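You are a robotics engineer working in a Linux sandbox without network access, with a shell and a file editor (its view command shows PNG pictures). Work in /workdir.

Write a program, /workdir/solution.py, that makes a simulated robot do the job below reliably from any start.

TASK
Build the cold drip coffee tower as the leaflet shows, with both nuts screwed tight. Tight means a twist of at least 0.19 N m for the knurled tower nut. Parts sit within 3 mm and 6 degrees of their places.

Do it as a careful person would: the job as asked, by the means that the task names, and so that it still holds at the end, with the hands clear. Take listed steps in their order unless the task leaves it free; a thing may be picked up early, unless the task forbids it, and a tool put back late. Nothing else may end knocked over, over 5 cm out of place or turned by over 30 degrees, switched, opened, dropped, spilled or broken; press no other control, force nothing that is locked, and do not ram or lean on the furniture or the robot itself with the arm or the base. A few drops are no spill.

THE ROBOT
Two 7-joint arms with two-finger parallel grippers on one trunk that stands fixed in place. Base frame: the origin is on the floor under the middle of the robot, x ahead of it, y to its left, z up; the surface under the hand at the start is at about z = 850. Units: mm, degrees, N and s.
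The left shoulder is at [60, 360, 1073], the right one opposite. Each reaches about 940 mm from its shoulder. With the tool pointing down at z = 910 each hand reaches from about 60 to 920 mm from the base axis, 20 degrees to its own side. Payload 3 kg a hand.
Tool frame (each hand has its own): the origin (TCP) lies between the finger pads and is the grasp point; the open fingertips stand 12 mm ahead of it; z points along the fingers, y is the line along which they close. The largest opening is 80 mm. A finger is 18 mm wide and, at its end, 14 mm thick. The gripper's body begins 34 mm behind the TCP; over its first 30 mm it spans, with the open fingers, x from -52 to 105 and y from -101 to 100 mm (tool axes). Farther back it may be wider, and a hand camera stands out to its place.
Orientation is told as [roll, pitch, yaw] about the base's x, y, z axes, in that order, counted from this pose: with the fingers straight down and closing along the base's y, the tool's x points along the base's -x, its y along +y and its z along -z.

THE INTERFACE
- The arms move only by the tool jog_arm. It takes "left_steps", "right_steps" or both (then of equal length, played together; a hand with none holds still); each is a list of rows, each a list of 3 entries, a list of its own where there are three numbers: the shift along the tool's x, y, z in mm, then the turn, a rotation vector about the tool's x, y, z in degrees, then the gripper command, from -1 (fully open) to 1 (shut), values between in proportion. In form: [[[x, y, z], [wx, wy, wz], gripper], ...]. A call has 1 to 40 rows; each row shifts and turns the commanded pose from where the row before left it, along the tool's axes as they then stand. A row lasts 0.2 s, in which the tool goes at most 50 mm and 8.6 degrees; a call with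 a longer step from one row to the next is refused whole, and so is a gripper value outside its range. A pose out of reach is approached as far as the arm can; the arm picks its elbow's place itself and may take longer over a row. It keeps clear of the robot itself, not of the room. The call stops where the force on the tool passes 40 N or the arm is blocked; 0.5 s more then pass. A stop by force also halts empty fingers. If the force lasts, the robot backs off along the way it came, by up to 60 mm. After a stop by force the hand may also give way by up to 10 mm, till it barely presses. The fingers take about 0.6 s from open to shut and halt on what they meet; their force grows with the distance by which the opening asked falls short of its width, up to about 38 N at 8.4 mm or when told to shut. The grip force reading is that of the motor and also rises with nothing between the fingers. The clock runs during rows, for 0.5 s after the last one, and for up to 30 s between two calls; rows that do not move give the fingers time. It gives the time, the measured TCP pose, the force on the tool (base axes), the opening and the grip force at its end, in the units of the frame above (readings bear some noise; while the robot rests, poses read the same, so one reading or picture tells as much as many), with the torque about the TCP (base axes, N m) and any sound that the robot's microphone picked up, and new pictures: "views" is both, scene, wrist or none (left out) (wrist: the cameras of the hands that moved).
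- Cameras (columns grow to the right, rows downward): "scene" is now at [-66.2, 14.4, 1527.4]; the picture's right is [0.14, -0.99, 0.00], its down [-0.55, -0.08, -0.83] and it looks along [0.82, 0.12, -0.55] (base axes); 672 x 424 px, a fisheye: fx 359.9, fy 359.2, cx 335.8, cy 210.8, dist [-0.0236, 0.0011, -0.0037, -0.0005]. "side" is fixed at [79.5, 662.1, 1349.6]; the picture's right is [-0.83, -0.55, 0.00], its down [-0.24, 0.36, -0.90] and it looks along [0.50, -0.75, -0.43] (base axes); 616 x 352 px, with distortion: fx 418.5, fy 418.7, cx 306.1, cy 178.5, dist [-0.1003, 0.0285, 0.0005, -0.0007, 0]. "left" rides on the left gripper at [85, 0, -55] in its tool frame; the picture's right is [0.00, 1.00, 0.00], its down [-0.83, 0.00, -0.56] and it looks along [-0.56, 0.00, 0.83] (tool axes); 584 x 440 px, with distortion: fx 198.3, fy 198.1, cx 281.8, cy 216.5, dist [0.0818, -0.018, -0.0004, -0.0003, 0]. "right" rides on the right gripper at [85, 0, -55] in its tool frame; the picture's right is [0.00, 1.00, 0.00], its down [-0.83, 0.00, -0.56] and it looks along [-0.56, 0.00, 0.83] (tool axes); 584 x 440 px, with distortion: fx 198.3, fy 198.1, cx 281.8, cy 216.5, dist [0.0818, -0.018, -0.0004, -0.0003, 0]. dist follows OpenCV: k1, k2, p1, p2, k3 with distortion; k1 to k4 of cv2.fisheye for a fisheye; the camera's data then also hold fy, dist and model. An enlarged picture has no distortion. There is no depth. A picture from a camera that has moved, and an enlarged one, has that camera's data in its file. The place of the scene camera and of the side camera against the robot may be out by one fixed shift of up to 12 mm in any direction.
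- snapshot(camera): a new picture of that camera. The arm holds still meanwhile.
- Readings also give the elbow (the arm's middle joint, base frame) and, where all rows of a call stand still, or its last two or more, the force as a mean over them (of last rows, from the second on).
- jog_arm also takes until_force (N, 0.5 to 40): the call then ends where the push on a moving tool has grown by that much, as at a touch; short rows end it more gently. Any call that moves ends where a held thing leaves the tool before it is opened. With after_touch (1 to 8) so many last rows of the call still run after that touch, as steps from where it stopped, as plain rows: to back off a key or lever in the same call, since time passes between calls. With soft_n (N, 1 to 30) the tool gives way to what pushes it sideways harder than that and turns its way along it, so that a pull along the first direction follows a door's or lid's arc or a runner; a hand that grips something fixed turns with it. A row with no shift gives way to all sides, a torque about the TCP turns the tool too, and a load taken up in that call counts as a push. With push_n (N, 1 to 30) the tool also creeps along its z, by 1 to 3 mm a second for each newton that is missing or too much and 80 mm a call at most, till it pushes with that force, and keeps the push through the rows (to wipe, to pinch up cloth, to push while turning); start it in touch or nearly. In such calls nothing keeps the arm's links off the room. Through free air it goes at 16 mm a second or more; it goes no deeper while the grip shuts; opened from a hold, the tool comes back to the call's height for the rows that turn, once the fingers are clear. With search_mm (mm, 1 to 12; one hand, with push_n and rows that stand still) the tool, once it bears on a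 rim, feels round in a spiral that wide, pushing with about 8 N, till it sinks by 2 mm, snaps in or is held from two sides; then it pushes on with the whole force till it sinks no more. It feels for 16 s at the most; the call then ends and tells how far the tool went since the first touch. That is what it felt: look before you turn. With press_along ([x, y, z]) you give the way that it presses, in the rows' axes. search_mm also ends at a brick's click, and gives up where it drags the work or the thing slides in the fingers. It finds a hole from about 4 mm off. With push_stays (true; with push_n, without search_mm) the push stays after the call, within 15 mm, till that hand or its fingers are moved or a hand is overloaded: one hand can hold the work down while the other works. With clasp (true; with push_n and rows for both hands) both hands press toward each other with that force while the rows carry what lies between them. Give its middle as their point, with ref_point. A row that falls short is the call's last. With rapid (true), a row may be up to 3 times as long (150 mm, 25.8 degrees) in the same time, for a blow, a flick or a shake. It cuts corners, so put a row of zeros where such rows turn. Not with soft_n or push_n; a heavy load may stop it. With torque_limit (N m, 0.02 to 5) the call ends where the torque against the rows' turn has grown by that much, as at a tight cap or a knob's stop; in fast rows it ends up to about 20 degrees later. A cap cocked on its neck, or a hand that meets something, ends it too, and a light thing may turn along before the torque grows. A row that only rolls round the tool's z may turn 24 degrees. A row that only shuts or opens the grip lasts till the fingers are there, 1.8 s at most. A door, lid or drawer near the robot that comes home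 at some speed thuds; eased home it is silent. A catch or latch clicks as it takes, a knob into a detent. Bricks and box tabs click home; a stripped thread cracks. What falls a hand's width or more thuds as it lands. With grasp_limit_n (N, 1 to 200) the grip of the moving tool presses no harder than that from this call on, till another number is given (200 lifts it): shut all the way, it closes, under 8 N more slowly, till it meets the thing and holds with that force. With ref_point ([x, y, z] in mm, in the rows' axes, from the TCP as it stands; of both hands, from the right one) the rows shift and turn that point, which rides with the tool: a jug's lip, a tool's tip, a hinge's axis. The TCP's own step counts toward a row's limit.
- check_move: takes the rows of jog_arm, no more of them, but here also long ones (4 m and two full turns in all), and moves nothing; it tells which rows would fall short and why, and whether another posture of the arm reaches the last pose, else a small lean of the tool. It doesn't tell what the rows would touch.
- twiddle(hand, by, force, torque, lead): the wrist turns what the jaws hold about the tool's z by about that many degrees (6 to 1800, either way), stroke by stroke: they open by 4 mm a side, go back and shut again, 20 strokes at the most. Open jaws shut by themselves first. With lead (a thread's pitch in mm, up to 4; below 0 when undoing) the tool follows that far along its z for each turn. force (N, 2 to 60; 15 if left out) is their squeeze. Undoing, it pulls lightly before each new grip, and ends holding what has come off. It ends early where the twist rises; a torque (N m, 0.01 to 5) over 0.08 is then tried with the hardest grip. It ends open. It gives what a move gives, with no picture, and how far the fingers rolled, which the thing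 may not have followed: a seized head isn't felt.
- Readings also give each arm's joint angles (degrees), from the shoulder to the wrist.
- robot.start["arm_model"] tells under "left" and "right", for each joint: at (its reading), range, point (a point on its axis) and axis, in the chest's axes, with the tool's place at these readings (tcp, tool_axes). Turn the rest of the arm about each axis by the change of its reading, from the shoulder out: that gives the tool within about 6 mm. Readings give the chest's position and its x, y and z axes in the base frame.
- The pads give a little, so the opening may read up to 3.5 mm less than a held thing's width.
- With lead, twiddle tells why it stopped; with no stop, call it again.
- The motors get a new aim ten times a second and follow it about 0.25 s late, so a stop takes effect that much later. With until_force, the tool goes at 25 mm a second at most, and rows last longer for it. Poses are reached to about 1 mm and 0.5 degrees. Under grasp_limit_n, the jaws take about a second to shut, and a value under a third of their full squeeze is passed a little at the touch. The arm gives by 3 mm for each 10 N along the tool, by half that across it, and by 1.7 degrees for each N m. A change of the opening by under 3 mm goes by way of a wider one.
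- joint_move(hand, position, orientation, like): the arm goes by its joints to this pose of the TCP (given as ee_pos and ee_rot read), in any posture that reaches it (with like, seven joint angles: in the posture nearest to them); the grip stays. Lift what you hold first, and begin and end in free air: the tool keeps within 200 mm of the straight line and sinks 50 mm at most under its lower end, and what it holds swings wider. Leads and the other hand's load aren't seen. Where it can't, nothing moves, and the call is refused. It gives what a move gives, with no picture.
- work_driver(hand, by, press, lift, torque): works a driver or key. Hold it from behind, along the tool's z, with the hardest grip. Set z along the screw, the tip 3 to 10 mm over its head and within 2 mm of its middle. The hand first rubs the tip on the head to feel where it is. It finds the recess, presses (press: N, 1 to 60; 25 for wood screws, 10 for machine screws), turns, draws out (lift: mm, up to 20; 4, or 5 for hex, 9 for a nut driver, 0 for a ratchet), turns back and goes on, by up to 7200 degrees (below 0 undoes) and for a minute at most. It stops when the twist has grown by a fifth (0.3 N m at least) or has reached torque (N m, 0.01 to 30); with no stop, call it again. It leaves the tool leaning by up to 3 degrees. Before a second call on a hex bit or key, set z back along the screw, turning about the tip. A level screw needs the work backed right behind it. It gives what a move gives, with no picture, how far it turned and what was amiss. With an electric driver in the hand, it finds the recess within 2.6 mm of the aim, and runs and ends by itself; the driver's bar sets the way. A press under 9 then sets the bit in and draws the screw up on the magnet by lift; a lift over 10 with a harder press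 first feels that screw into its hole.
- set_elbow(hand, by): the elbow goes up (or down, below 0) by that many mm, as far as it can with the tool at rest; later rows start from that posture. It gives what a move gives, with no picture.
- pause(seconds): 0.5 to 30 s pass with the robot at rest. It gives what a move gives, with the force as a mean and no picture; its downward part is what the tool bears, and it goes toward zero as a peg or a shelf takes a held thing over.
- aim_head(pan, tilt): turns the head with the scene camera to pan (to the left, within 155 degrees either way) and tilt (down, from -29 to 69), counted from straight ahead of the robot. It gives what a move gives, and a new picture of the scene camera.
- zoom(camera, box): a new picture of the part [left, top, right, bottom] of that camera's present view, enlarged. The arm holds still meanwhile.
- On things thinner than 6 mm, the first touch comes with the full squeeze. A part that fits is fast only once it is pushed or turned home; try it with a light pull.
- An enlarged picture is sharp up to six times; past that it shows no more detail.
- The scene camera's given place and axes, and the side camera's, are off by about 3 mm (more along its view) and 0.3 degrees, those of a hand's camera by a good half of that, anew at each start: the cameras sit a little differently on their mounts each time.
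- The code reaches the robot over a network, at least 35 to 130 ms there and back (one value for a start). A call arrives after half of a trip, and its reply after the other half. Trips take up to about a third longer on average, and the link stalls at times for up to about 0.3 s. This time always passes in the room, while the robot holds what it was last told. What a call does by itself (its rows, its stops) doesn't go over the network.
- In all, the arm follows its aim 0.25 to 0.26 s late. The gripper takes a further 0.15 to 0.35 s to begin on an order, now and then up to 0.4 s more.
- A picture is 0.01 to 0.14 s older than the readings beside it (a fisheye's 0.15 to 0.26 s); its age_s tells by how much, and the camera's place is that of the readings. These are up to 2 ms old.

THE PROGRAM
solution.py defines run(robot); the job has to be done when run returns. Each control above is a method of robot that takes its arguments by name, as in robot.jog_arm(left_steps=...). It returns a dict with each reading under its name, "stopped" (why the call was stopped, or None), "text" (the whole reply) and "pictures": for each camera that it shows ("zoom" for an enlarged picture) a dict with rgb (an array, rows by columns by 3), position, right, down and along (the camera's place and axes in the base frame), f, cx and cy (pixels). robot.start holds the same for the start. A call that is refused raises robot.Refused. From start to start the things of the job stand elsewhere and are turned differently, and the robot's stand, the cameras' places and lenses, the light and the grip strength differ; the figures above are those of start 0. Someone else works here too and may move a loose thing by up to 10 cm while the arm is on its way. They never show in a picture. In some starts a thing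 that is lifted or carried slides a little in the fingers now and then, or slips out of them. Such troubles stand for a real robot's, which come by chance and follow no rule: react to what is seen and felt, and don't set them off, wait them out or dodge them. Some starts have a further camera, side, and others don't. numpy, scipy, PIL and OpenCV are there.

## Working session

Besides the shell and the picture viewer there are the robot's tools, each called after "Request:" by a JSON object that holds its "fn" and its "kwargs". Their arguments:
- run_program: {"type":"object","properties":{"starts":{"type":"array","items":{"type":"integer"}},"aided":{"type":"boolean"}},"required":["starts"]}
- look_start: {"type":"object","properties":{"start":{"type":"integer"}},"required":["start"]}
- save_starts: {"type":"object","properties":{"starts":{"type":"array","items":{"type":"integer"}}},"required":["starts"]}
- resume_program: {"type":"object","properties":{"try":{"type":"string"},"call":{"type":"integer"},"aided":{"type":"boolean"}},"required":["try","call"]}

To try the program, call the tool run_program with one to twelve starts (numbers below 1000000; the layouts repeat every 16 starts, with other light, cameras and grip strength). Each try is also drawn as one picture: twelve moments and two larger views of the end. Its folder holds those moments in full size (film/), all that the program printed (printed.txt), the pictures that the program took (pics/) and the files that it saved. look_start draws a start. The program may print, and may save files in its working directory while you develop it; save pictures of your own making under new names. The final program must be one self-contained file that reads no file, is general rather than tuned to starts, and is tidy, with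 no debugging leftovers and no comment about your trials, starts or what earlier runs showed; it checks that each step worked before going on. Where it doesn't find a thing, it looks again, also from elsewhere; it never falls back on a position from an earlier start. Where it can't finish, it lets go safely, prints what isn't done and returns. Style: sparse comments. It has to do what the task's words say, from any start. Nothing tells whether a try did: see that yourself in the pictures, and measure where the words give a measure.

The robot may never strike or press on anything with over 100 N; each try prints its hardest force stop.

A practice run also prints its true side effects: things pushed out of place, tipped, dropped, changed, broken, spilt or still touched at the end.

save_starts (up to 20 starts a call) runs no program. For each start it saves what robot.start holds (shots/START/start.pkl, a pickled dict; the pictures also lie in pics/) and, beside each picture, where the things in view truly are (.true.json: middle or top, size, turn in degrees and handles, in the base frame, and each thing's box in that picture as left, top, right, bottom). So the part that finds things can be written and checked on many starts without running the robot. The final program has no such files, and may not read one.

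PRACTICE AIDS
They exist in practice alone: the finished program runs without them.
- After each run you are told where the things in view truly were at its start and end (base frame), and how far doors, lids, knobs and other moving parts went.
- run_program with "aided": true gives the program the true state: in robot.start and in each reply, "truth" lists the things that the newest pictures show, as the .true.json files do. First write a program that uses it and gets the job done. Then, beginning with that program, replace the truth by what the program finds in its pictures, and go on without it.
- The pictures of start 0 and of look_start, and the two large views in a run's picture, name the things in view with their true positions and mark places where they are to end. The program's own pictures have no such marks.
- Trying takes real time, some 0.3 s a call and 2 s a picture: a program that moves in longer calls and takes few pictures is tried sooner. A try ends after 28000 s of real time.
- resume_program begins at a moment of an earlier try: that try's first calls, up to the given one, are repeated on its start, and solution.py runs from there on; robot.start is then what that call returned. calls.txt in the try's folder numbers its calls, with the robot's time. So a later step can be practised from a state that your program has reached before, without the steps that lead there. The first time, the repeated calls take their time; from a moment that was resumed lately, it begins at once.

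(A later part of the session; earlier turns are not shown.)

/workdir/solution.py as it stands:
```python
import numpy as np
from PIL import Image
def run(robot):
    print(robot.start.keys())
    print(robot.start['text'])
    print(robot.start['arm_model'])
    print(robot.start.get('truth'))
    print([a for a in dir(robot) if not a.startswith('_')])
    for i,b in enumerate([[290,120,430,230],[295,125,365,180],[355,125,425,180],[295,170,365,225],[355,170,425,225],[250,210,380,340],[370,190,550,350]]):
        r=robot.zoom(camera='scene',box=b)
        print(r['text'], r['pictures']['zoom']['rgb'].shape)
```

View /workdir/pics/leaf.png

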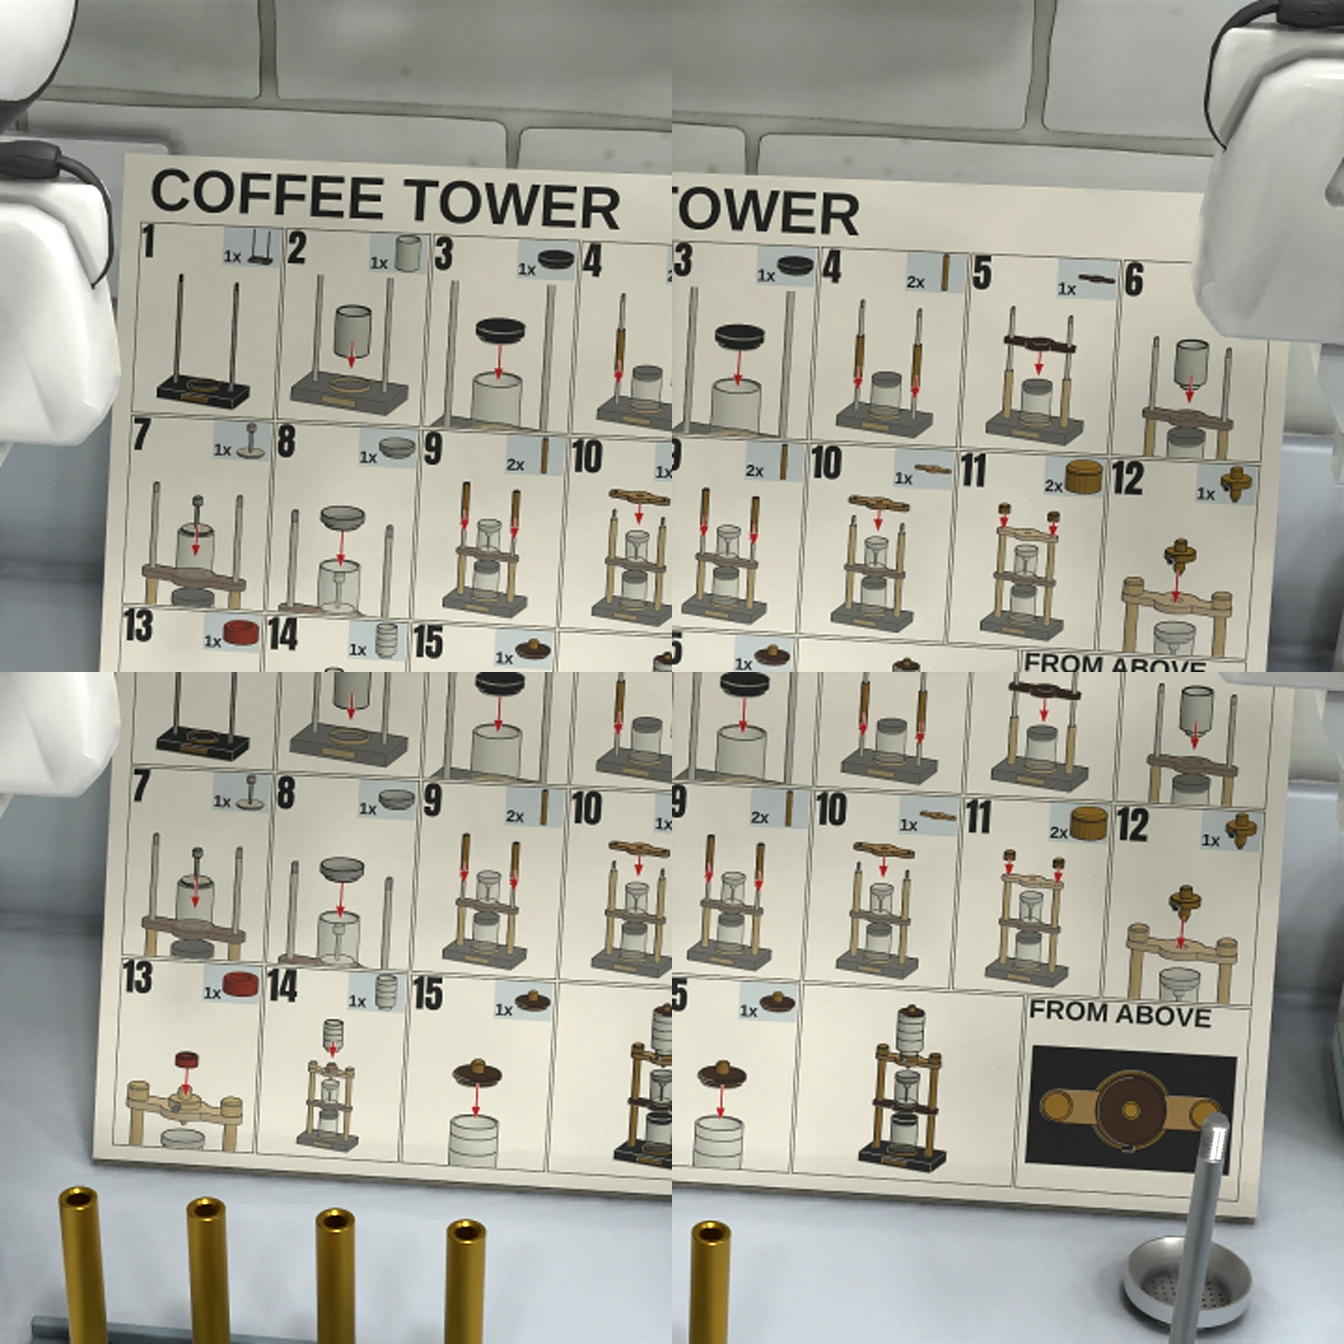

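View /workdir/pics/all0.png

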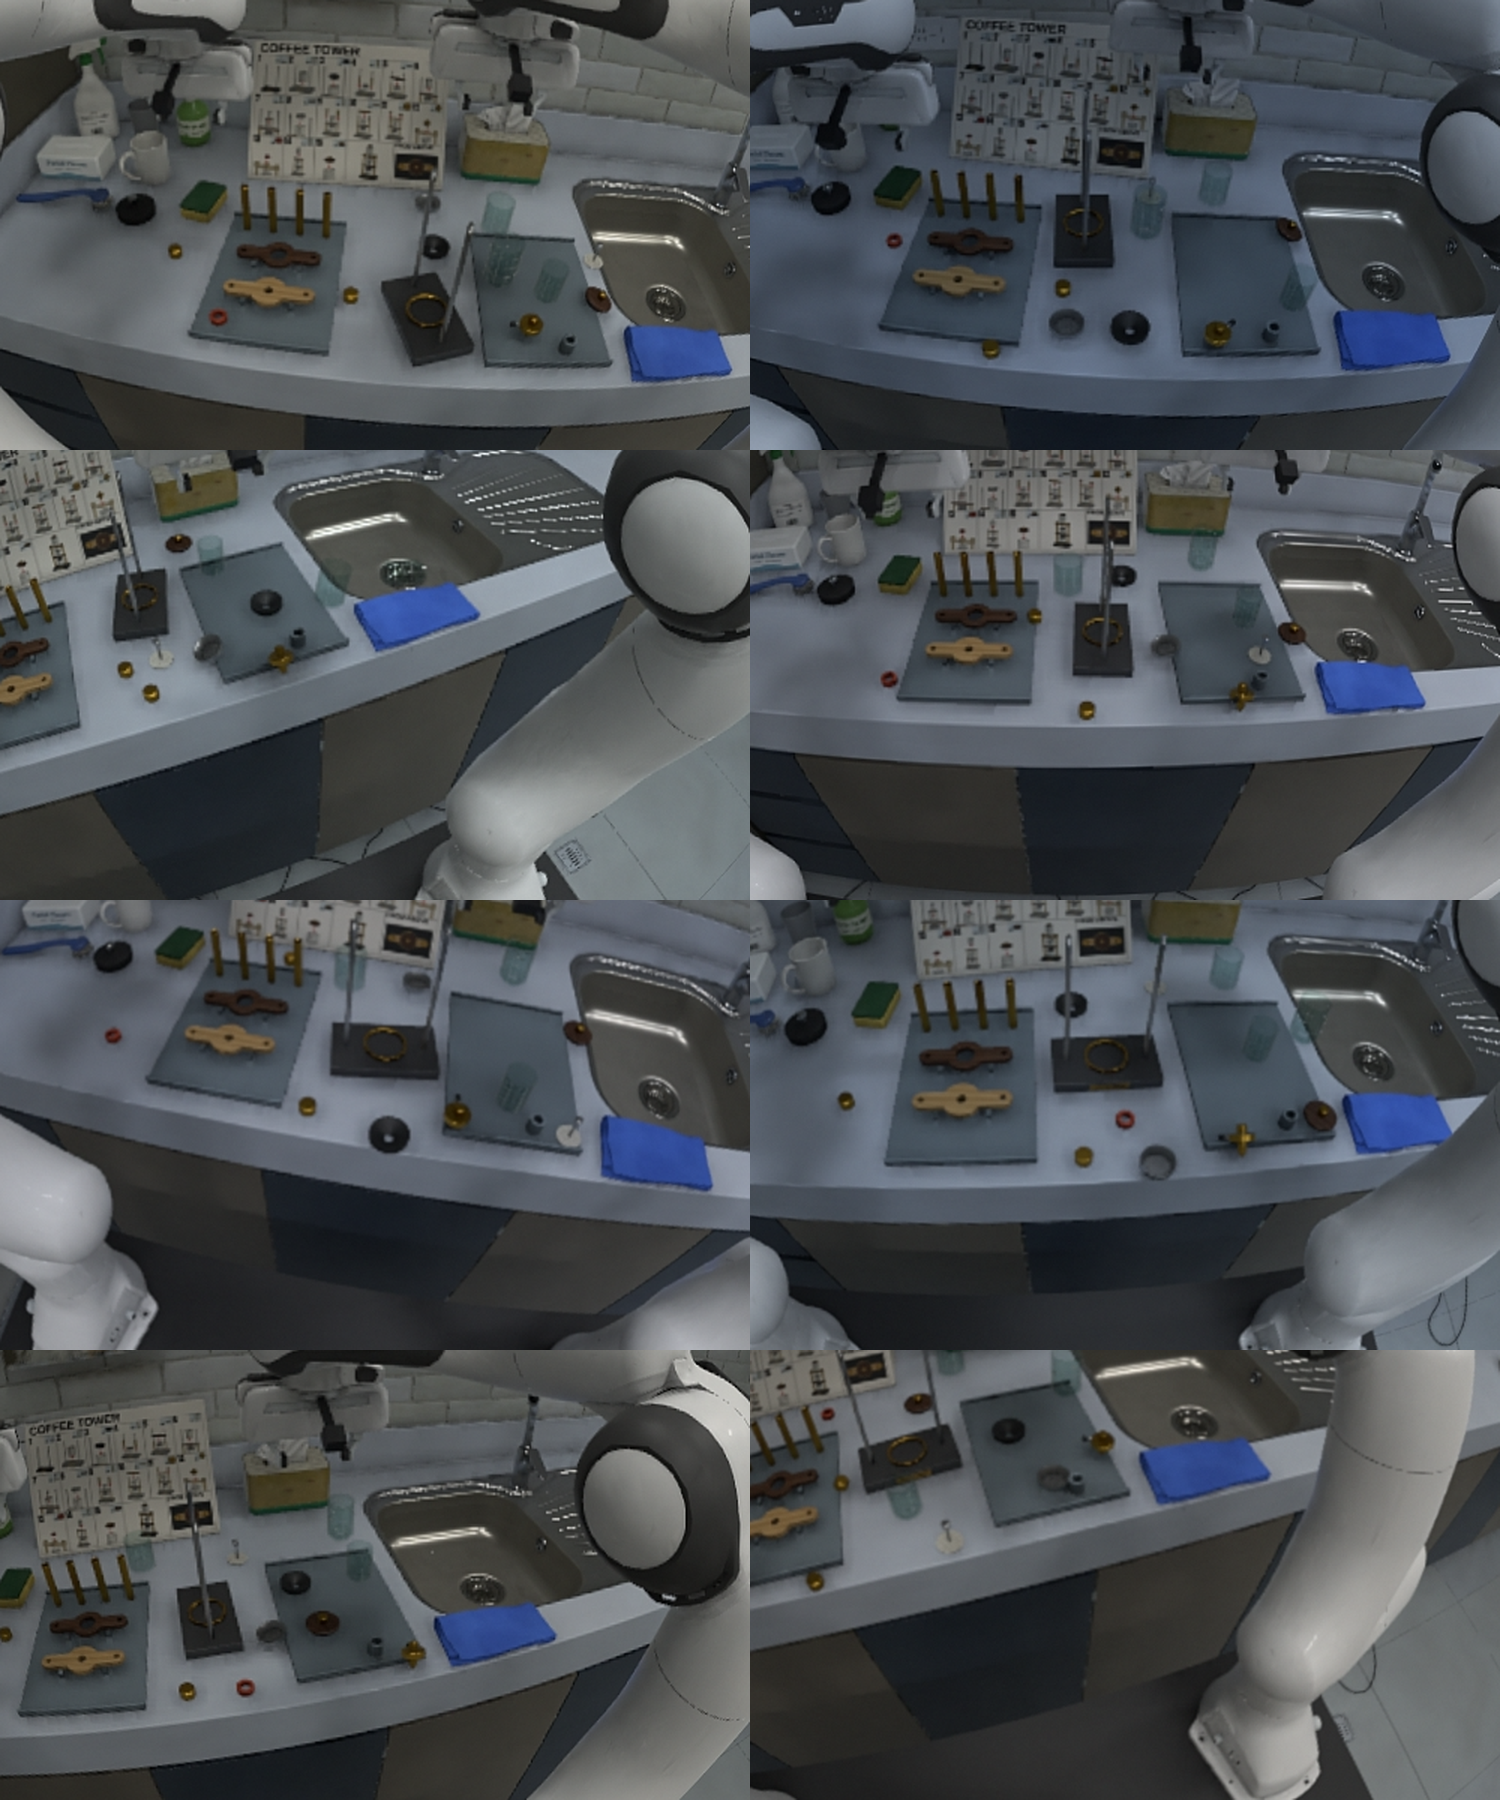

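View /workdir/pics/all1.png

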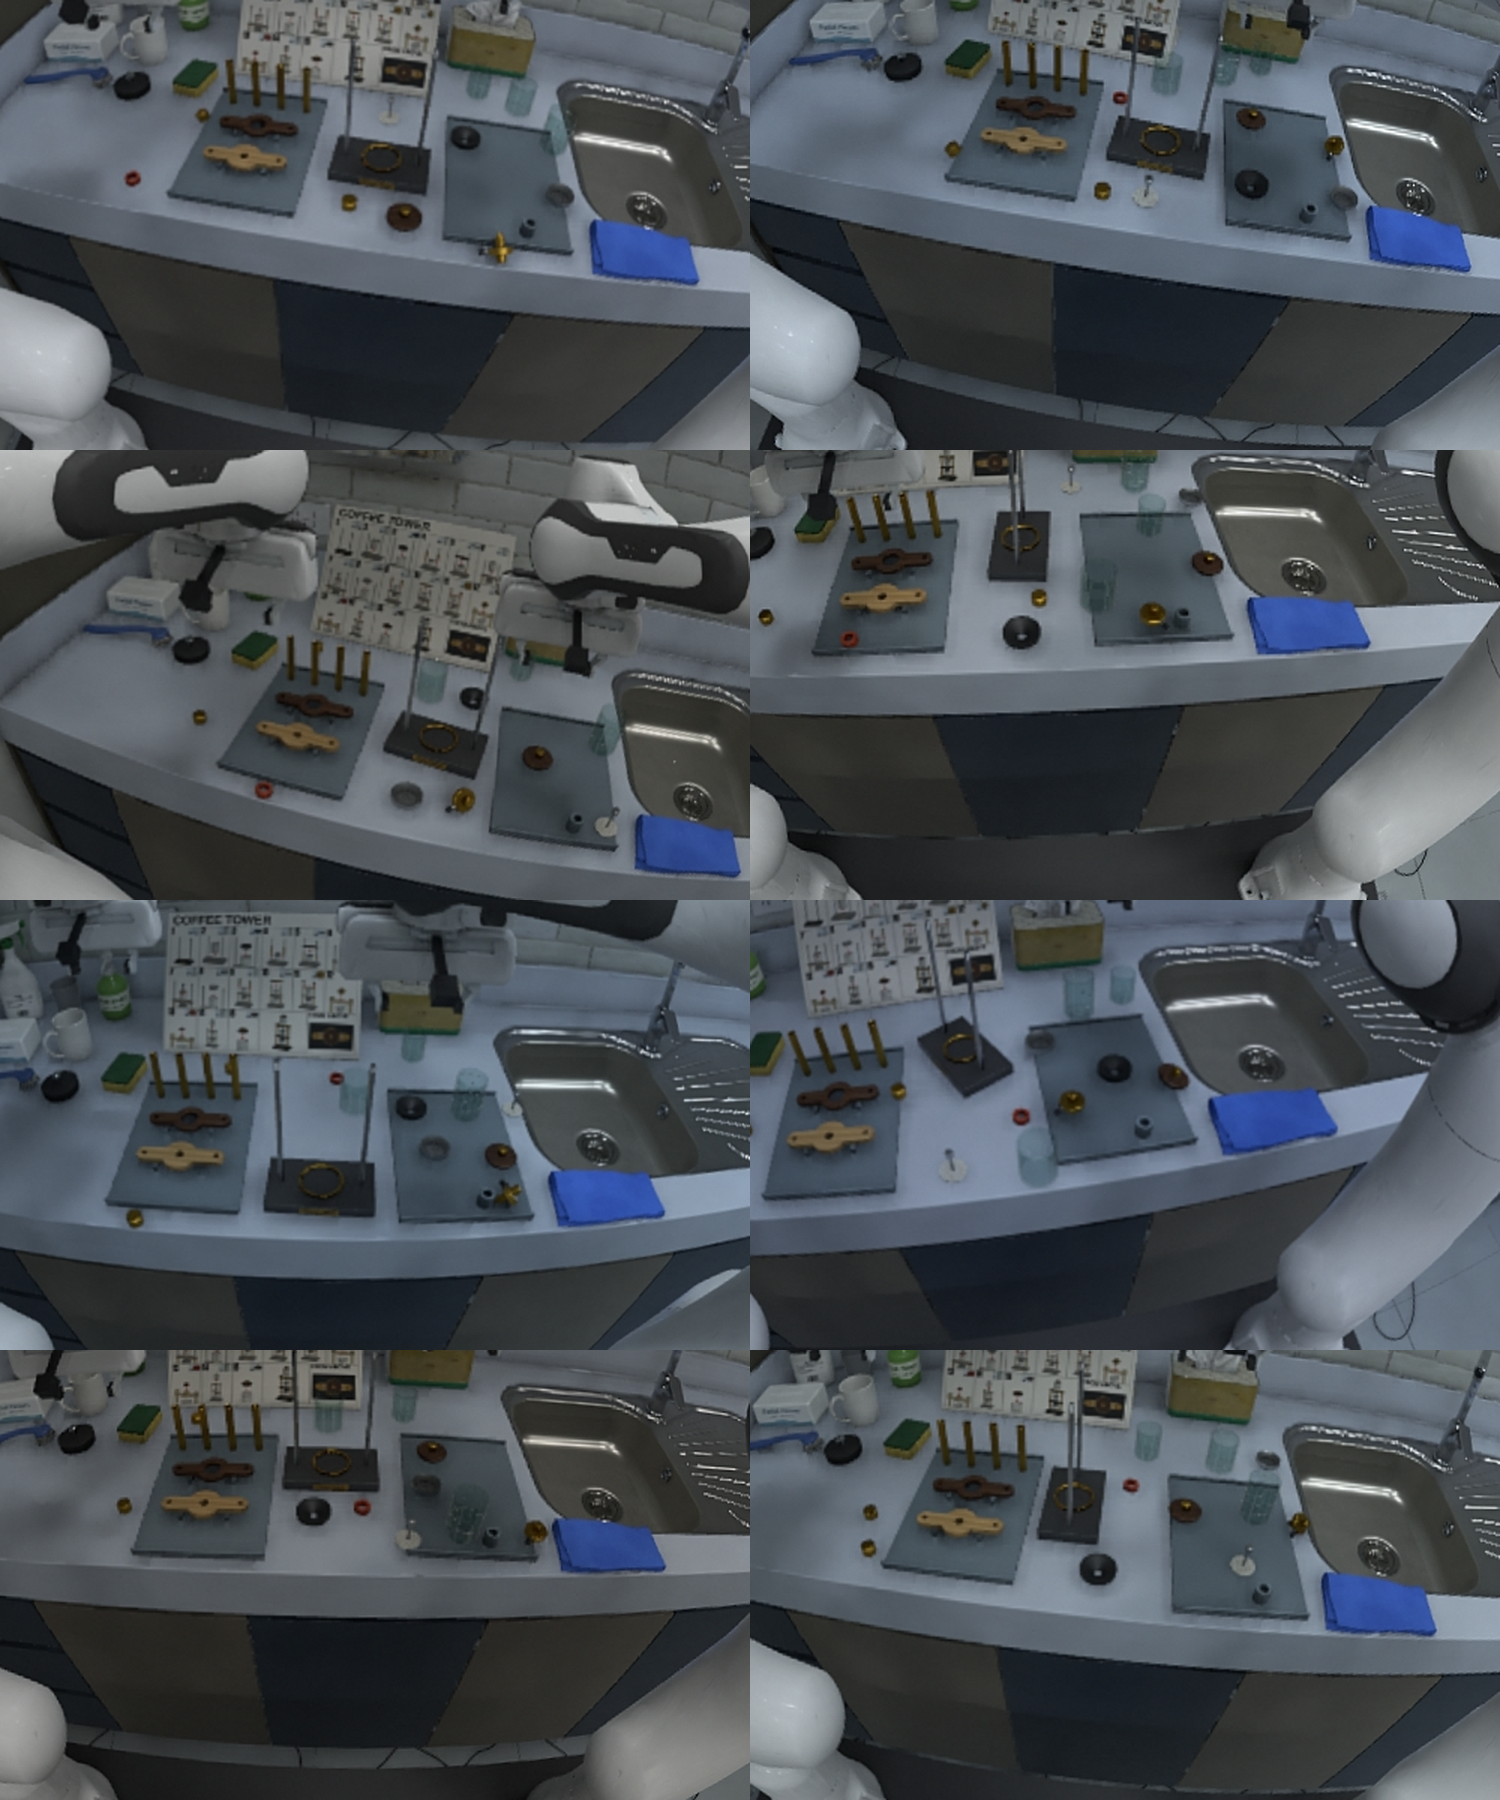

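View /workdir/runs/003_start0/film.png

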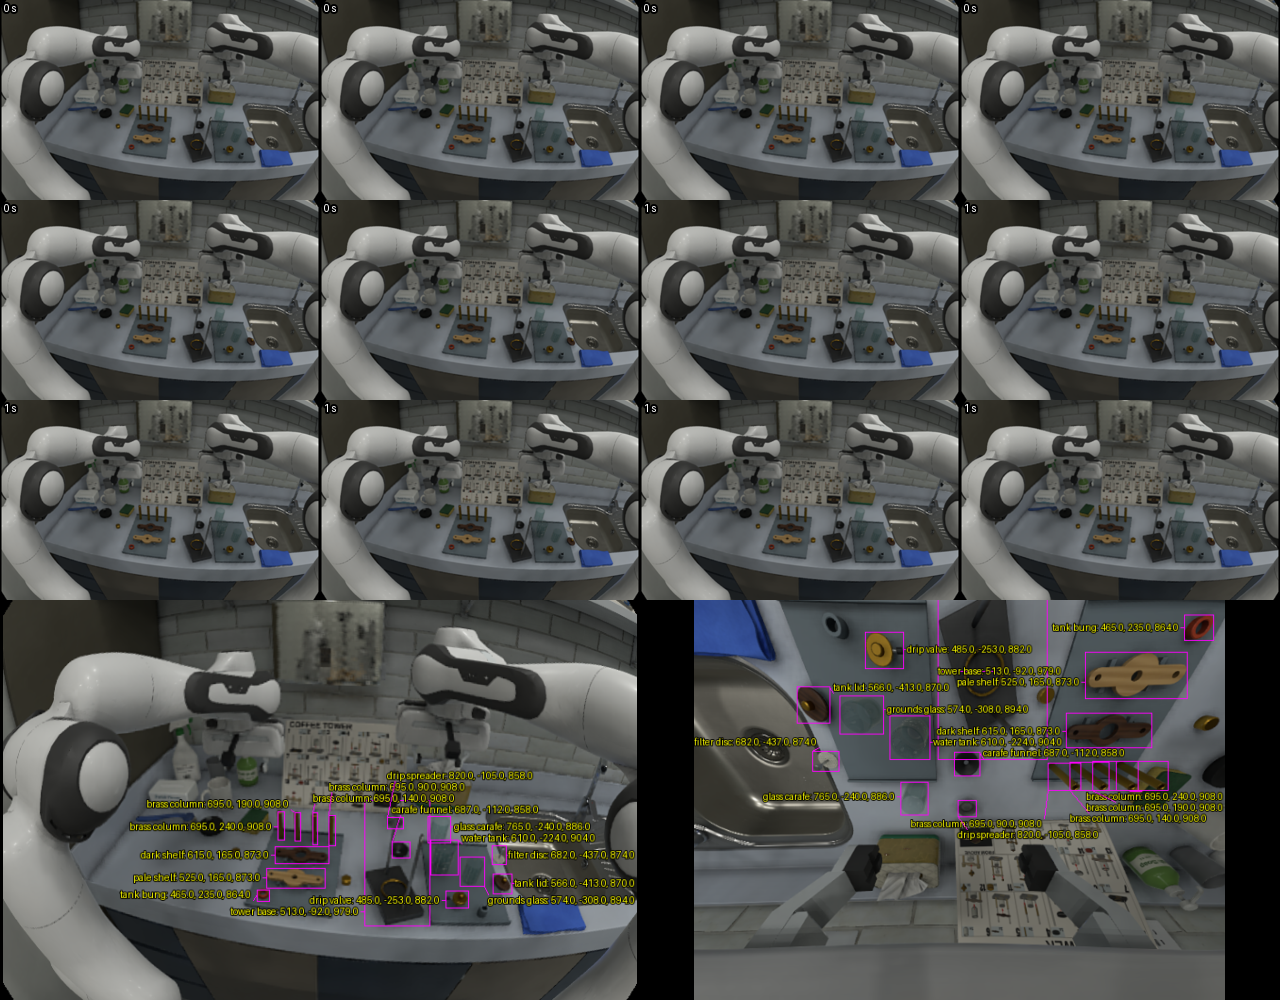

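```bash
mkdir -p /workdir/dev && cd /workdir && cat > dev/base0.py <<'EOF'
import numpy as np, time, pickle
from scipy.spatial.transform import Rotation as Rot
R0=np.diag([-1.,1.,-1.])
def unit(v):
    v=np.asarray(v,float); return v/np.linalg.norm(v)
def rot_of(e): return Rot.from_euler('xyz',e,degrees=True).as_matrix()@R0
def euler_of(R): return Rot.from_matrix(R@R0).as_euler('xyz',degrees=True)
def Rz(a): return Rot.from_euler('z',a,degrees=True).as_matrix()
def Ry(a): return Rot.from_euler('y',a,degrees=True).as_matrix()
def Rx(a): return Rot.from_euler('x',a,degrees=True).as_matrix()
class B:
    def __init__(s,robot):
        s.robot=robot; s.r=robot.start; s.g={'left':-1,'right':-1}
        s.cmd={h:s.pose(h) for h in s.g}
    def pose(s,h): return np.array(s.r[h+'_ee_pos'],float),rot_of(s.r[h+'_ee_rot'])
    def move(s,h,p,R,step=40,ang=8,**kw):
        p0,Ra=s.cmd[h]; p=np.array(p,float)
        w=Rot.from_matrix(Ra.T@R).as_rotvec(degrees=True)
        n=max(1,int(np.ceil(max(np.linalg.norm(p-p0)/step,np.linalg.norm(w)/ang))))
        rows=[]
        for i in range(n):
            Ri=Ra@Rot.from_rotvec(w*i/n,degrees=True).as_matrix()
            rows.append([(Ri.T@(p-p0)/n).tolist(),(w/n).tolist(),s.g[h]])
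        for i in range(0,n,40):
            t=time.time()
            s.r=s.robot.jog_arm(**{h+'_steps':rows[i:i+40]},**kw)
            if s.r['stopped']: break
        s.cmd[h]=(p,R) if not s.r['stopped'] else s.pose(h)
        q,Q=s.pose(h)
        print(h,'move',np.round(p,1),'err',np.round(q-p,2),np.round(Rot.from_matrix(Q@R.T).as_rotvec(degrees=True),2),s.r['stopped'],s.r[h+'_joint angles'],s.r[h+'_ft_force'],'t',s.r['t'])
    def jm(s,h,p,R,like=None):
        kw={} if like is None else {'like':list(map(float,like))}
        try: s.r=s.robot.joint_move(hand=h,position=list(map(float,p)),orientation=euler_of(R).tolist(),**kw)
        except s.robot.Refused as e:
            print('refused',e); return False
        q,Q=s.pose(h)
        print(h,'jm',np.round(p,1),'err',np.round(q-p,2),np.round(Rot.from_matrix(Q@R.T).as_rotvec(degrees=True),2),s.r['stopped'],s.r[h+'_joint angles'],'t',s.r['t'])
        s.cmd[h]=(np.array(p,float),R); return True
    def zoom(s,cam,pic,P,rad):
        import cv2
        C=np.array([pic['right'],pic['down'],pic['along']]); X=C@(np.array(P,float)-pic['position'])
        K=np.array([[pic['f'],0,pic['cx']],[0,pic['fy'],pic['cy']],[0,0,1]])
        if pic['model']=='fisheye': uv=cv2.fisheye.projectPoints(X.reshape(1,1,3),np.zeros(3),np.zeros(3),K,np.array(pic['dist']))[0].ravel()
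        else: uv=cv2.projectPoints(X.reshape(1,1,3),np.zeros(3),np.zeros(3),K,np.array(pic['dist'],float))[0].ravel()
        r=rad/np.linalg.norm(X)*pic['f']
        try:
            z=s.robot.zoom(camera=cam,box=[float(uv[0]-r),float(uv[1]-r),float(uv[0]+r),float(uv[1]+r)])
        except s.robot.Refused as e:
            print('zoom refused',e); return
        return z['pictures']['zoom']
EOF
cat dev/base0.py > solution.py; cat >> solution.py <<'EOF'
def run(robot):
    b=B(robot)
    r=robot.aim_head(pan=-10,tilt=25); sc=r['pictures']['scene']
    print({k:v for k,v in sc.items() if k!='rgb'})
    P=np.array([520,-100,1200.])
    d=unit(P+[0,0,60]-sc['position'])
    el=np.degrees(np.arcsin(-d[2])); az=np.degrees(np.arctan2(d[1],d[0]))
    for a in (0,-90,0,45,90,135,180):
        R=Rz(az)@Ry(el)@Rz(a)@R0
        b.move('right',P,R)
        z=b.zoom('scene',sc,P-R[:,2]*90,140)
    print({k:v for k,v in z.items() if k!='rgb'})
    print(b.r['text'])
    b.move('right',[560,-100,1330],R0)
    b.jm('left',[560,130,1130],Rx(-140)@Rz(90)@R0)
    r=robot.snapshot(camera='left'); print(r.keys(), r['text'])
    b.zoom('left',r['pictures']['left'],[560,-100,1380],140)
    r=robot.snapshot(camera='right')
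    b.zoom('right',r['pictures']['right'],[560,-100,1330],60)
    b.g['right']=1
    b.move('right',[560,-100,1330],R0)
    b.zoom('right',r['pictures']['right'],[560,-100,1330],30)
    b.zoom('scene',sc,[560,-100,1350],60)
    print(b.r['text'])
EOF
```

```text
(no output)
```

Request:
{"fn": "run_program", "kwargs": {"starts": [0], "aided": true}}

```text
start 0: the program ran to its end; ended at 27 s after 24 calls; force stops 0; side effects: none; picture: runs/004_start0/film.png
truly, at the start (base frame, mm): tower base middle [513.0, -92.0, 979.0], turned 20.0 degrees; glass carafe middle [765.0, -240.0, 886.0], turned 10.0 degrees; carafe funnel middle [687.0, -112.0, 858.0], turned -34.0 degrees; brass column middle [695.0, 240.0, 908.0], turned -90.0 degrees; brass column middle [695.0, 190.0, 908.0], turned -90.0 degrees; brass column middle [695.0, 140.0, 908.0], turned -90.0 degrees; brass column middle [695.0, 90.0, 908.0], turned -90.0 degrees; dark shelf middle [615.0, 165.0, 873.0], turned -90.0 degrees; pale shelf middle [525.0, 165.0, 873.0], turned -90.0 degrees; grounds glass middle [574.0, -308.0, 894.0], turned -14.0 degrees; filter disc middle [682.0, -437.0, 874.0], turned -88.0 degrees; drip spreader middle [820.0, -105.0, 858.0], turned -83.0 degrees; drip valve middle [485.0, -253.0, 882.0], turned -180.0 degrees; tank bung middle [465.0, 235.0, 864.0], turned 109.0 degrees; water tank middle [610.0, -224.0, 904.0], turned -45.0 degrees; tank lid middle [566.0, -413.0, 870.0], turned -123.0 degrees
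truly, at the end (base frame, mm): tower base middle [513.0, -92.0, 979.0], turned 20.0 degrees; glass carafe middle [765.0, -240.0, 886.0], turned 10.0 degrees; carafe funnel middle [687.0, -112.0, 858.0], turned -34.0 degrees; brass column middle [695.0, 240.0, 908.0], turned -90.0 degrees; brass column middle [695.0, 190.0, 908.0], turned -90.0 degrees; brass column middle [695.0, 140.0, 908.0], turned -90.0 degrees; brass column middle [695.0, 90.0, 908.0], turned -90.0 degrees; dark shelf middle [615.0, 165.0, 873.0], turned -90.0 degrees; pale shelf middle [525.0, 165.0, 873.0], turned -90.0 degrees; grounds glass middle [574.0, -308.0, 894.0], turned -14.0 degrees; filter disc middle [682.0, -437.0, 874.0], turned -88.0 degrees; drip spreader middle [820.0, -105.0, 858.0], turned -83.0 degrees; drip valve middle [485.0, -253.0, 882.0], turned -180.0 degrees; tank bung middle [465.0, 235.0, 864.0], turned 109.0 degrees; water tank middle [610.0, -224.0, 904.0], turned -45.0 degrees; tank lid middle [566.0, -413.0, 870.0], turned -123.0 degrees
16] None [70.9, 14.2, -54.5, 85.8, 22.2, 109.1, -109.2] [0.6, 0.6, 0.5] t 17.1
right move [ 520. -100. 1200.] err [ 0.6  0.2 -0.7] [0.01 0.04 0.11] None [64.6, 12.6, -46.8, 85.9, 20.6, 108.6, -152.9] [0.9, -0.2, 0.4] t 19.1
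{'position': array([ -62.5,  -18. , 1542.6]), 'right': array([-0.1748, -0.9846,  0.    ]), 'down': array([-0.4163,  0.074 , -0.9062]), 'along': array([ 0.8922, -0.1584, -0.4229]), 'f': 1566.8, 'cx': 391.1, 'cy': 405.1, 'age_s': 0.216}
t: 19.1
left_ee_pos: [628.8, 299.1, 1136.0]
left_ee_rot: [0.0, 0.0, 0.0]
left_ft_force: [-0.1, -0.6, 0.4]
left_ft_torque: [-0.02, 0.0, 0.04]
left_width: 80.1
left_grasp_force: 0.0
left_joint angles: [5.8, 2.1, 0.3, 106.4, 0.0, 71.6, 6.1]
left_elbow: [153.0, 352.8, 1388.7]
right_ee_pos: [520.6, -99.8, 1199.3]
right_ee_rot: [0.0, -25.7, 172.1]
right_ft_force: [0.9, -0.2, 0.4]
right_ft_torque: [0.02, 0.0, 0.02]
right_width: 80.1
right_grasp_force: 0.0
right_joint angles: [64.6, 12.6, -46.8, 85.9, 20.6, 108.6, -152.9]
right_elbow: [165.4, -273.9, 1369.1]
right joints allow a turn about the tool's z of: [300.0, -50.0]
chest position: [-0.1, -0.1, 1072.9]
chest axes: [[1.0, 0.0, 0.0001], [0.0, 1.0, 0.0], [-0.0001, 0.0, 1.0]]
head pan, tilt: [-10.1, 25.0]
right move [ 560. -100. 1330.] err [ 0.  -0.5 -0.5] [-0.1 -0.1 -0.1] None [76.0, 10.1, -56.2, 72.1, 8.4, 102.1, 22.1] [0.5, -0.1, 0.8] t 24.4
refused it found no way there; nothing moved
dict_keys(['stopped', 'text', 'taken', 'truth', 'pictures']) taken
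zoom refused 599.1319784046326 is not a number from 0 to 584
right move [ 560. -100. 1330.] err [ 0.  -0.5 -0.6] [-0.1 -0.1 -0.1] None [76.1, 10.0, -56.2, 72.1, 8.4, 102.1, 22.1] [0.9, -1.0, 0.0] t 26.6
t: 26.6
left_ee_pos: [628.9, 299.0, 1136.0]
left_ee_rot: [0.0, 0.0, 0.0]
left_ft_force: [0.2, -0.5, -0.8]
left_mean force: [0.07, 0.22, 0.06]
left_ft_torque: [-0.01, 0.01, 0.0]
left_width: 80.1
left_grasp_force: 0.0
left_joint angles: [5.8, 2.1, 0.3, 106.4, 0.0, 71.6, 6.1]
left_elbow: [153.0, 352.8, 1388.7]
right_ee_pos: [560.0, -100.5, 1329.4]
right_ee_rot: [-0.1, -0.1, -0.1]
right_ft_force: [0.9, -1.0, 0.0]
right_mean force: [-0.09, -0.07, 0.07]
right_ft_torque: [0.0, 0.03, -0.01]
right_width: 0.0
right_grasp_force: 29.6
right_joint angles: [76.1, 10.0, -56.2, 72.1, 8.4, 102.1, 22.1]
right_elbow: [148.1, -281.1, 1375.1]
right joints allow a turn about the tool's z of: [120.0, -230.0]
chest position: [0.0, -0.1, 1072.9]
chest axes: [[1.0, 0.0, 0.0], [0.0, 1.0, 0.0], [0.0, 0.0, 1.0]]
head pan, tilt: [-10.1, 25.0]
```

```bash
cd /workdir; ls runs/004*/pics; cat runs/004*/calls.txt | cut -c1-200
```

```text
000_left.json
000_left.png
000_right.json
000_right.png
000_scene.json
000_scene.png
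000_side.json
000_side.png
001_scene.json
001_scene.png
003_zoom.json
003_zoom.png
006_zoom.json
006_zoom.png
008_zoom.json
008_zoom.png
011_zoom.json
011_zoom.png
013_zoom.json
013_zoom.png
015_zoom.json
015_zoom.png
018_zoom.json
018_zoom.png
022_left.json
022_left.png
023_right.json
023_right.png
024_zoom.json
024_zoom.png
026_zoom.json
026_zoom.png
027_zoom.json
027_zoom.png
1 1.3 s aim_head
2 2.8 s jog_arm
3 3.0 s zoom
4 8.0 s jog_arm
5 8.1 s zoom
6 11.2 s jog_arm
7 11.3 s zoom
8 13.1 s jog_arm
9 13.2 s zoom
10 15.1 s jog_arm
11 15.2 s zoom
12 17.1 s jog_arm
13 17.2 s zoom
14 19.1 s jog_arm
15 19.2 s zoom
16 24.4 s jog_arm
17 24.6 s snapshot
18 24.9 s snapshot
19 25.0 s zoom
20 26.6 s jog_arm
21 26.7 s zoom
22 26.9 s zoom
```

```bash
cd /workdir; head -c 1800 runs/004*/printed.txt; cat > dev/sheet.py <<'EOF'
import sys
from PIL import Image, ImageDraw
def sheet(files,out,cols=3,size=500,gain=1.4):
    rows=(len(files)+cols-1)//cols
    ims=[Image.open(f).convert('RGB') for f in files]
    hh=max(int(m.height*size/max(m.size)) for m in ims)
    W=Image.new('RGB',(cols*size,rows*hh))
    for i,(f,m) in enumerate(zip(files,ims)):
        k=size/max(m.size); m=m.resize((int(m.width*k),int(m.height*k)),Image.LANCZOS).point(lambda v:min(255,int(v*gain)))
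        ImageDraw.Draw(m).text((2,2),f.split('/')[-1][:-4],fill=(255,255,0))
        W.paste(m,((i%cols)*size,(i//cols)*hh))
    W.save(out)
if __name__=='__main__':
    sheet(sys.argv[4:],sys.argv[1],int(sys.argv[2]),int(sys.argv[3]))
EOF
cd runs/004*/pics; python3 /workdir/dev/sheet.py /workdir/pics/s.png 3 560 003_zoom.png 006_zoom.png 011_zoom.png 013_zoom.png 018_zoom.png 024_zoom.png
```

```text
{'position': array([ -62.5,  -18. , 1542.6]), 'right': array([-0.1747, -0.9846,  0.    ]), 'down': array([-0.4164,  0.0739, -0.9062]), 'along': array([ 0.8923, -0.1583, -0.4229]), 'f': 359.9, 'cx': 335.8, 'cy': 210.8, 'fy': 359.2, 'dist': array([-0.0236,  0.0011, -0.0037, -0.0005]), 'model': 'fisheye', 'age_s': 0.213}
right move [ 520. -100. 1200.] err [0.8 0.3 1.1] [-0.04 -0.26  0.11] None [17.8, 9.0, 6.6, 86.4, 12.7, 106.1, 33.7] [0.4, -0.1, 0.1] t 2.8
right move [ 520. -100. 1200.] err [0. 0. 0.] [-0.09  0.05 -0.19] None [86.4, 40.8, -92.7, 82.8, 44.7, 122.6, 98.5] [-0.9, 0.1, -0.9] t 8.0
right move [ 520. -100. 1200.] err [-0.1  0.7  0.7] [-0.19 -0.03  0.1 ] None [84.1, 24.4, -76.2, 84.5, 31.4, 113.8, 18.4] [-1.5, 0.8, -0.3] t 11.2
right move [ 520. -100. 1200.] err [-0.1  0.3 -0.8] [ 0.11 -0.08  0.13] None [79.5, 18.6, -67.0, 85.6, 26.5, 110.9, -22.9] [0.2, 0.8, -0.4] t 13.1
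right move [ 520. -100. 1200.] err [-0.5 -0.5  0.5] [ 0.09 -0.07  0.11] None [74.6, 15.3, -59.5, 85.9, 23.7, 109.6, -65.5] [-0.8, 0.4, -0.6] t 15.1
right move [ 520. -100. 1200.] err [-0.2  0.6  0.3] [-0.16 -0.18  0.16] None [70.9, 14.2, -54.5, 85.8, 22.2, 109.1, -109.2] [0.6, 0.6, 0.5] t 17.1
right move [ 520. -100. 1200.] err [ 0.6  0.2 -0.7] [0.01 0.04 0.11] None [64.6, 12.6, -46.8, 85.9, 20.6, 108.6, -152.9] [0.9, -0.2, 0.4] t 19.1
{'position': array([ -62.5,  -18. , 1542.6]), 'right': array([-0.1748, -0.9846,  0.    ]), 'down': array([-0.4163,  0.074 , -0.9062]), 'along': array([ 0.8922, -0.1584, -0.4229]), 'f': 1566.8, 'cx': 391.1, 'cy': 405.1, 'age_s': 0.216}
t: 19.1
left_ee_pos: [628.8, 299.1, 1136.0]
left_ee_rot: [0.0, 0.0, 0.0]
left_ft_force: [-0.1, -0.6, 0.4]
left_ft_torque: [-0.02, 0.0, 0.04]
left_width: 80.1
left_grasp_force: 0.0
left_joint angles: [5.8, 2.1, 0.3, 106.4, 0.0, 71.6,
```

View /workdir/pics/s.png

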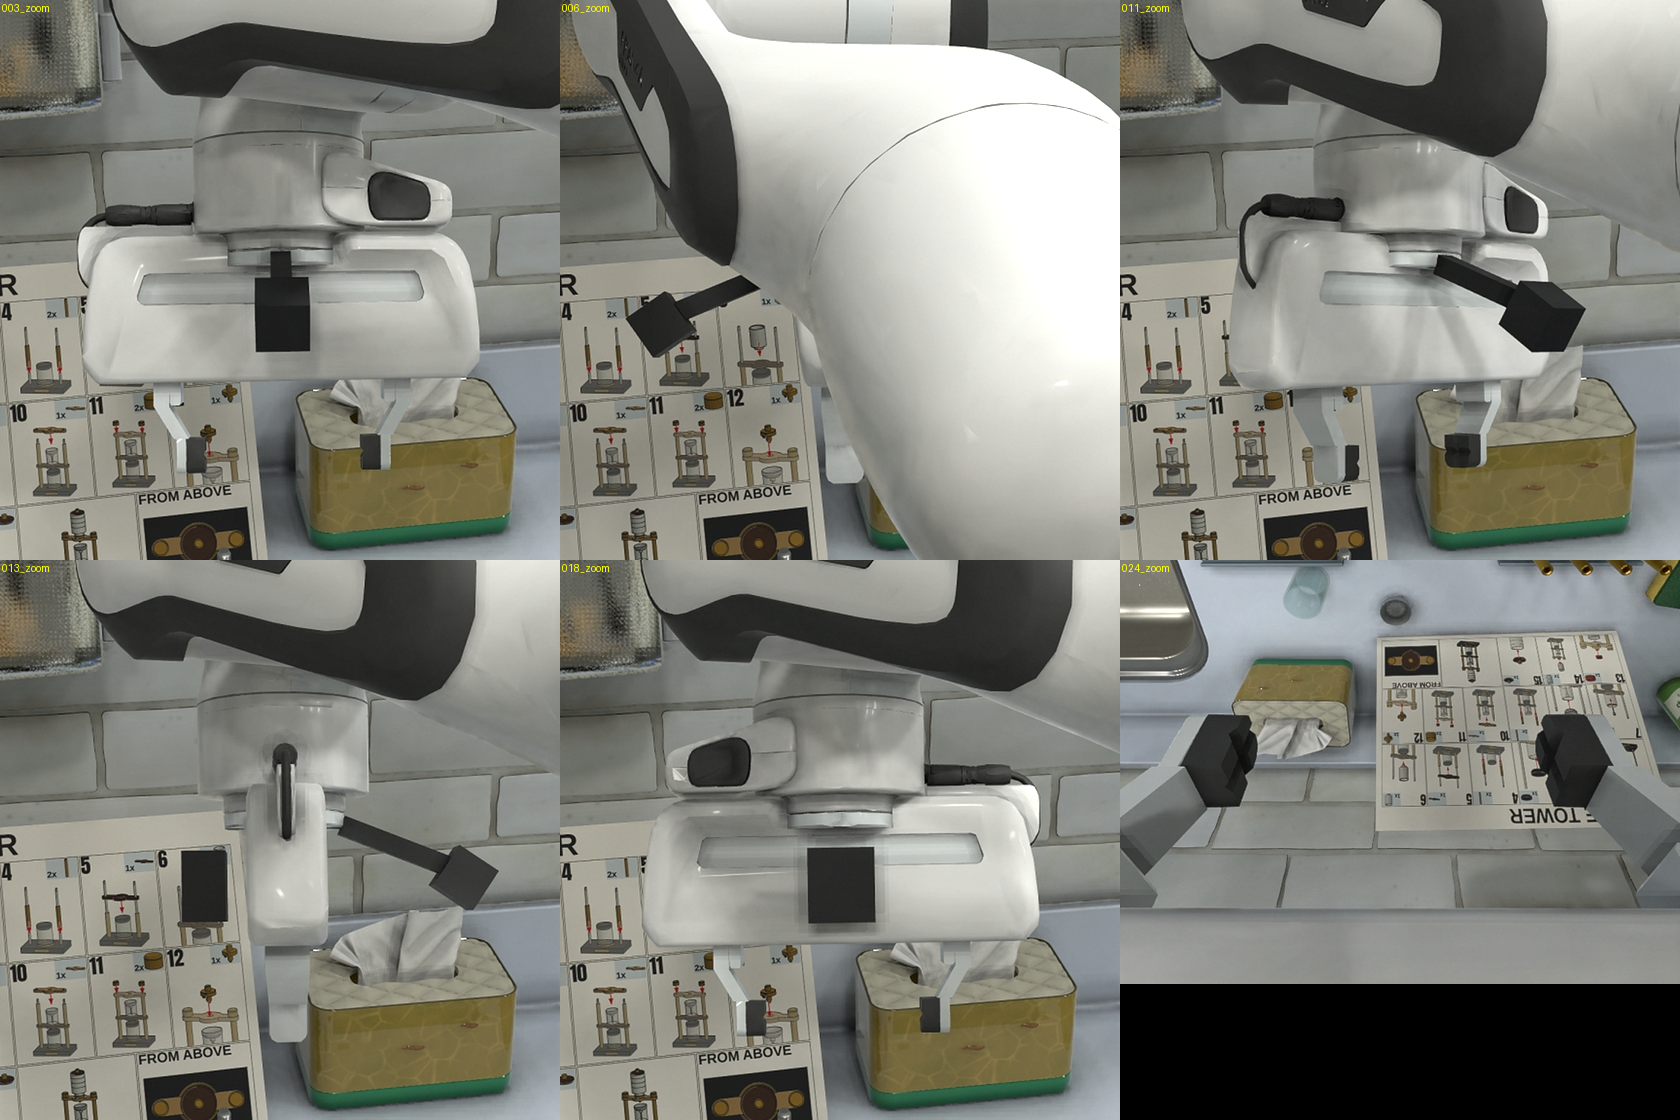

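```bash
cd /workdir; cat > dev/rect.py <<'EOF'
import numpy as np, cv2, json
def load(f):
    d=json.load(open(f[:-4]+'.json')); d['rgb']=cv2.imread(f)[...,::-1].copy(); return d
def proj(d,P):
    C=np.array([d['right'],d['down'],d['along']]); X=(P-np.array(d['position']))@C.T
    return X[...,:2]/X[...,2:]*d['f']+[d['cx'],d['cy']]
def rect(d,O,u,v,ur,vr,k,grid=10,gain=1.4):
    us=np.arange(ur[0],ur[1],1/k); vs=np.arange(vr[0],vr[1],1/k)
    P=np.array(O)+us[None,:,None]*np.array(u)+vs[:,None,None]*np.array(v)
    uv=proj(d,P).astype(np.float32)
    im=cv2.remap(d['rgb'],uv[...,0],uv[...,1],cv2.INTER_CUBIC)
    im=np.clip(im*gain,0,255).astype(np.uint8); o=im.copy()
    for a in range(int(np.ceil(ur[0]/grid))*grid,int(ur[1]),grid):
        x=int(round((a-ur[0])*k)); cv2.line(o,(x,0),(x,9999),(255,0,0),1)
    for a in range(int(np.ceil(vr[0]/grid))*grid,int(vr[1]),grid):
        x=int(round((a-vr[0])*k)); cv2.line(o,(0,x),(9999,x),(255,0,0),1)
    im=cv2.addWeighted(im,.7,o,.3,0)
    for a in range(int(np.ceil(ur[0]/grid/2))*grid*2,int(ur[1]),grid*2):
        cv2.putText(im,str(a),(int((a-ur[0])*k),10),0,.35,(255,255,0))
    for a in range(int(np.ceil(vr[0]/grid/2))*grid*2,int(vr[1]),grid*2):
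        cv2.putText(im,str(a),(0,int((a-vr[0])*k)),0,.35,(255,255,0))
    return im
EOF
cat > /tmp/a.py <<'EOF'
import sys; sys.path.insert(0,'/workdir/dev')
from rect import *; from base0 import *
P=np.array([520,-100,1200.]); d=unit(P+[0,0,60]-np.array([ -62.5,  -18. , 1542.6]))
el=np.degrees(np.arcsin(-d[2])); az=np.degrees(np.arctan2(d[1],d[0]))
o=[]
for f,a,ax in (('013',90,0),('018',180,1)):
    R=Rz(az)@Ry(el)@Rz(a)@R0
    o.append(rect(load(f'/workdir/runs/004_start0/pics/{f}_zoom.png'),P,R[:,ax],R[:,2],(-120,120),(-200,30),3.3,gain=1.1))
cv2.imwrite('/workdir/pics/s.png',np.hstack(o)[...,::-1])
EOF
python3 /tmp/a.py
cat dev/base0.py > solution.py; cat >> solution.py <<'EOF'
CAM=np.array([85,0,-55.])
def run(robot):
    b=B(robot)
    T={t['name']:np.array(t['centre']) for t in robot.start['truth']}
    def look(h,c,R,items):
        b.move(h,np.array(c)-R@CAM,R,views='wrist'); pic=b.r['pictures'][h]
        for n,rad in items: b.zoom(h,pic,T[n] if isinstance(n,str) else n,rad)
    look('left',[400,300,1030],R0,[('tank bung',25),('pale shelf',90),('dark shelf',90),([695,240,908],60),([620,370,860],40)])
    look('left',[530,165,1100],R0,[('pale shelf',90),('dark shelf',90),([695,190,958],20),([530,20,860],40),([513,-92,870],100),([571,-71,1095],25)])
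    b.move('left',[600,400,1200],R0)
    b.move('right',[600,-300,1200],R0)
    look('right',[380,-300,1050],R0,[('drip valve',40),('water tank',60),('grounds glass',55),('tank lid',40),('filter disc',40),('glass carafe',55),([435,-335,870],30),([455,-113,1095],25)])
    look('right',[560,-300,1080],R0,[('water tank',55),('grounds glass',45),('filter disc',35),('carafe funnel',40),('drip spreader',40),([513,-92,870],100)])
    b.move('right',[760,-260,1050],R0)
    look('right',[690,-200,1040],R0,[('carafe funnel',40),('drip spreader',35),('glass carafe',50)])
EOF
```

```text
(no output)
```

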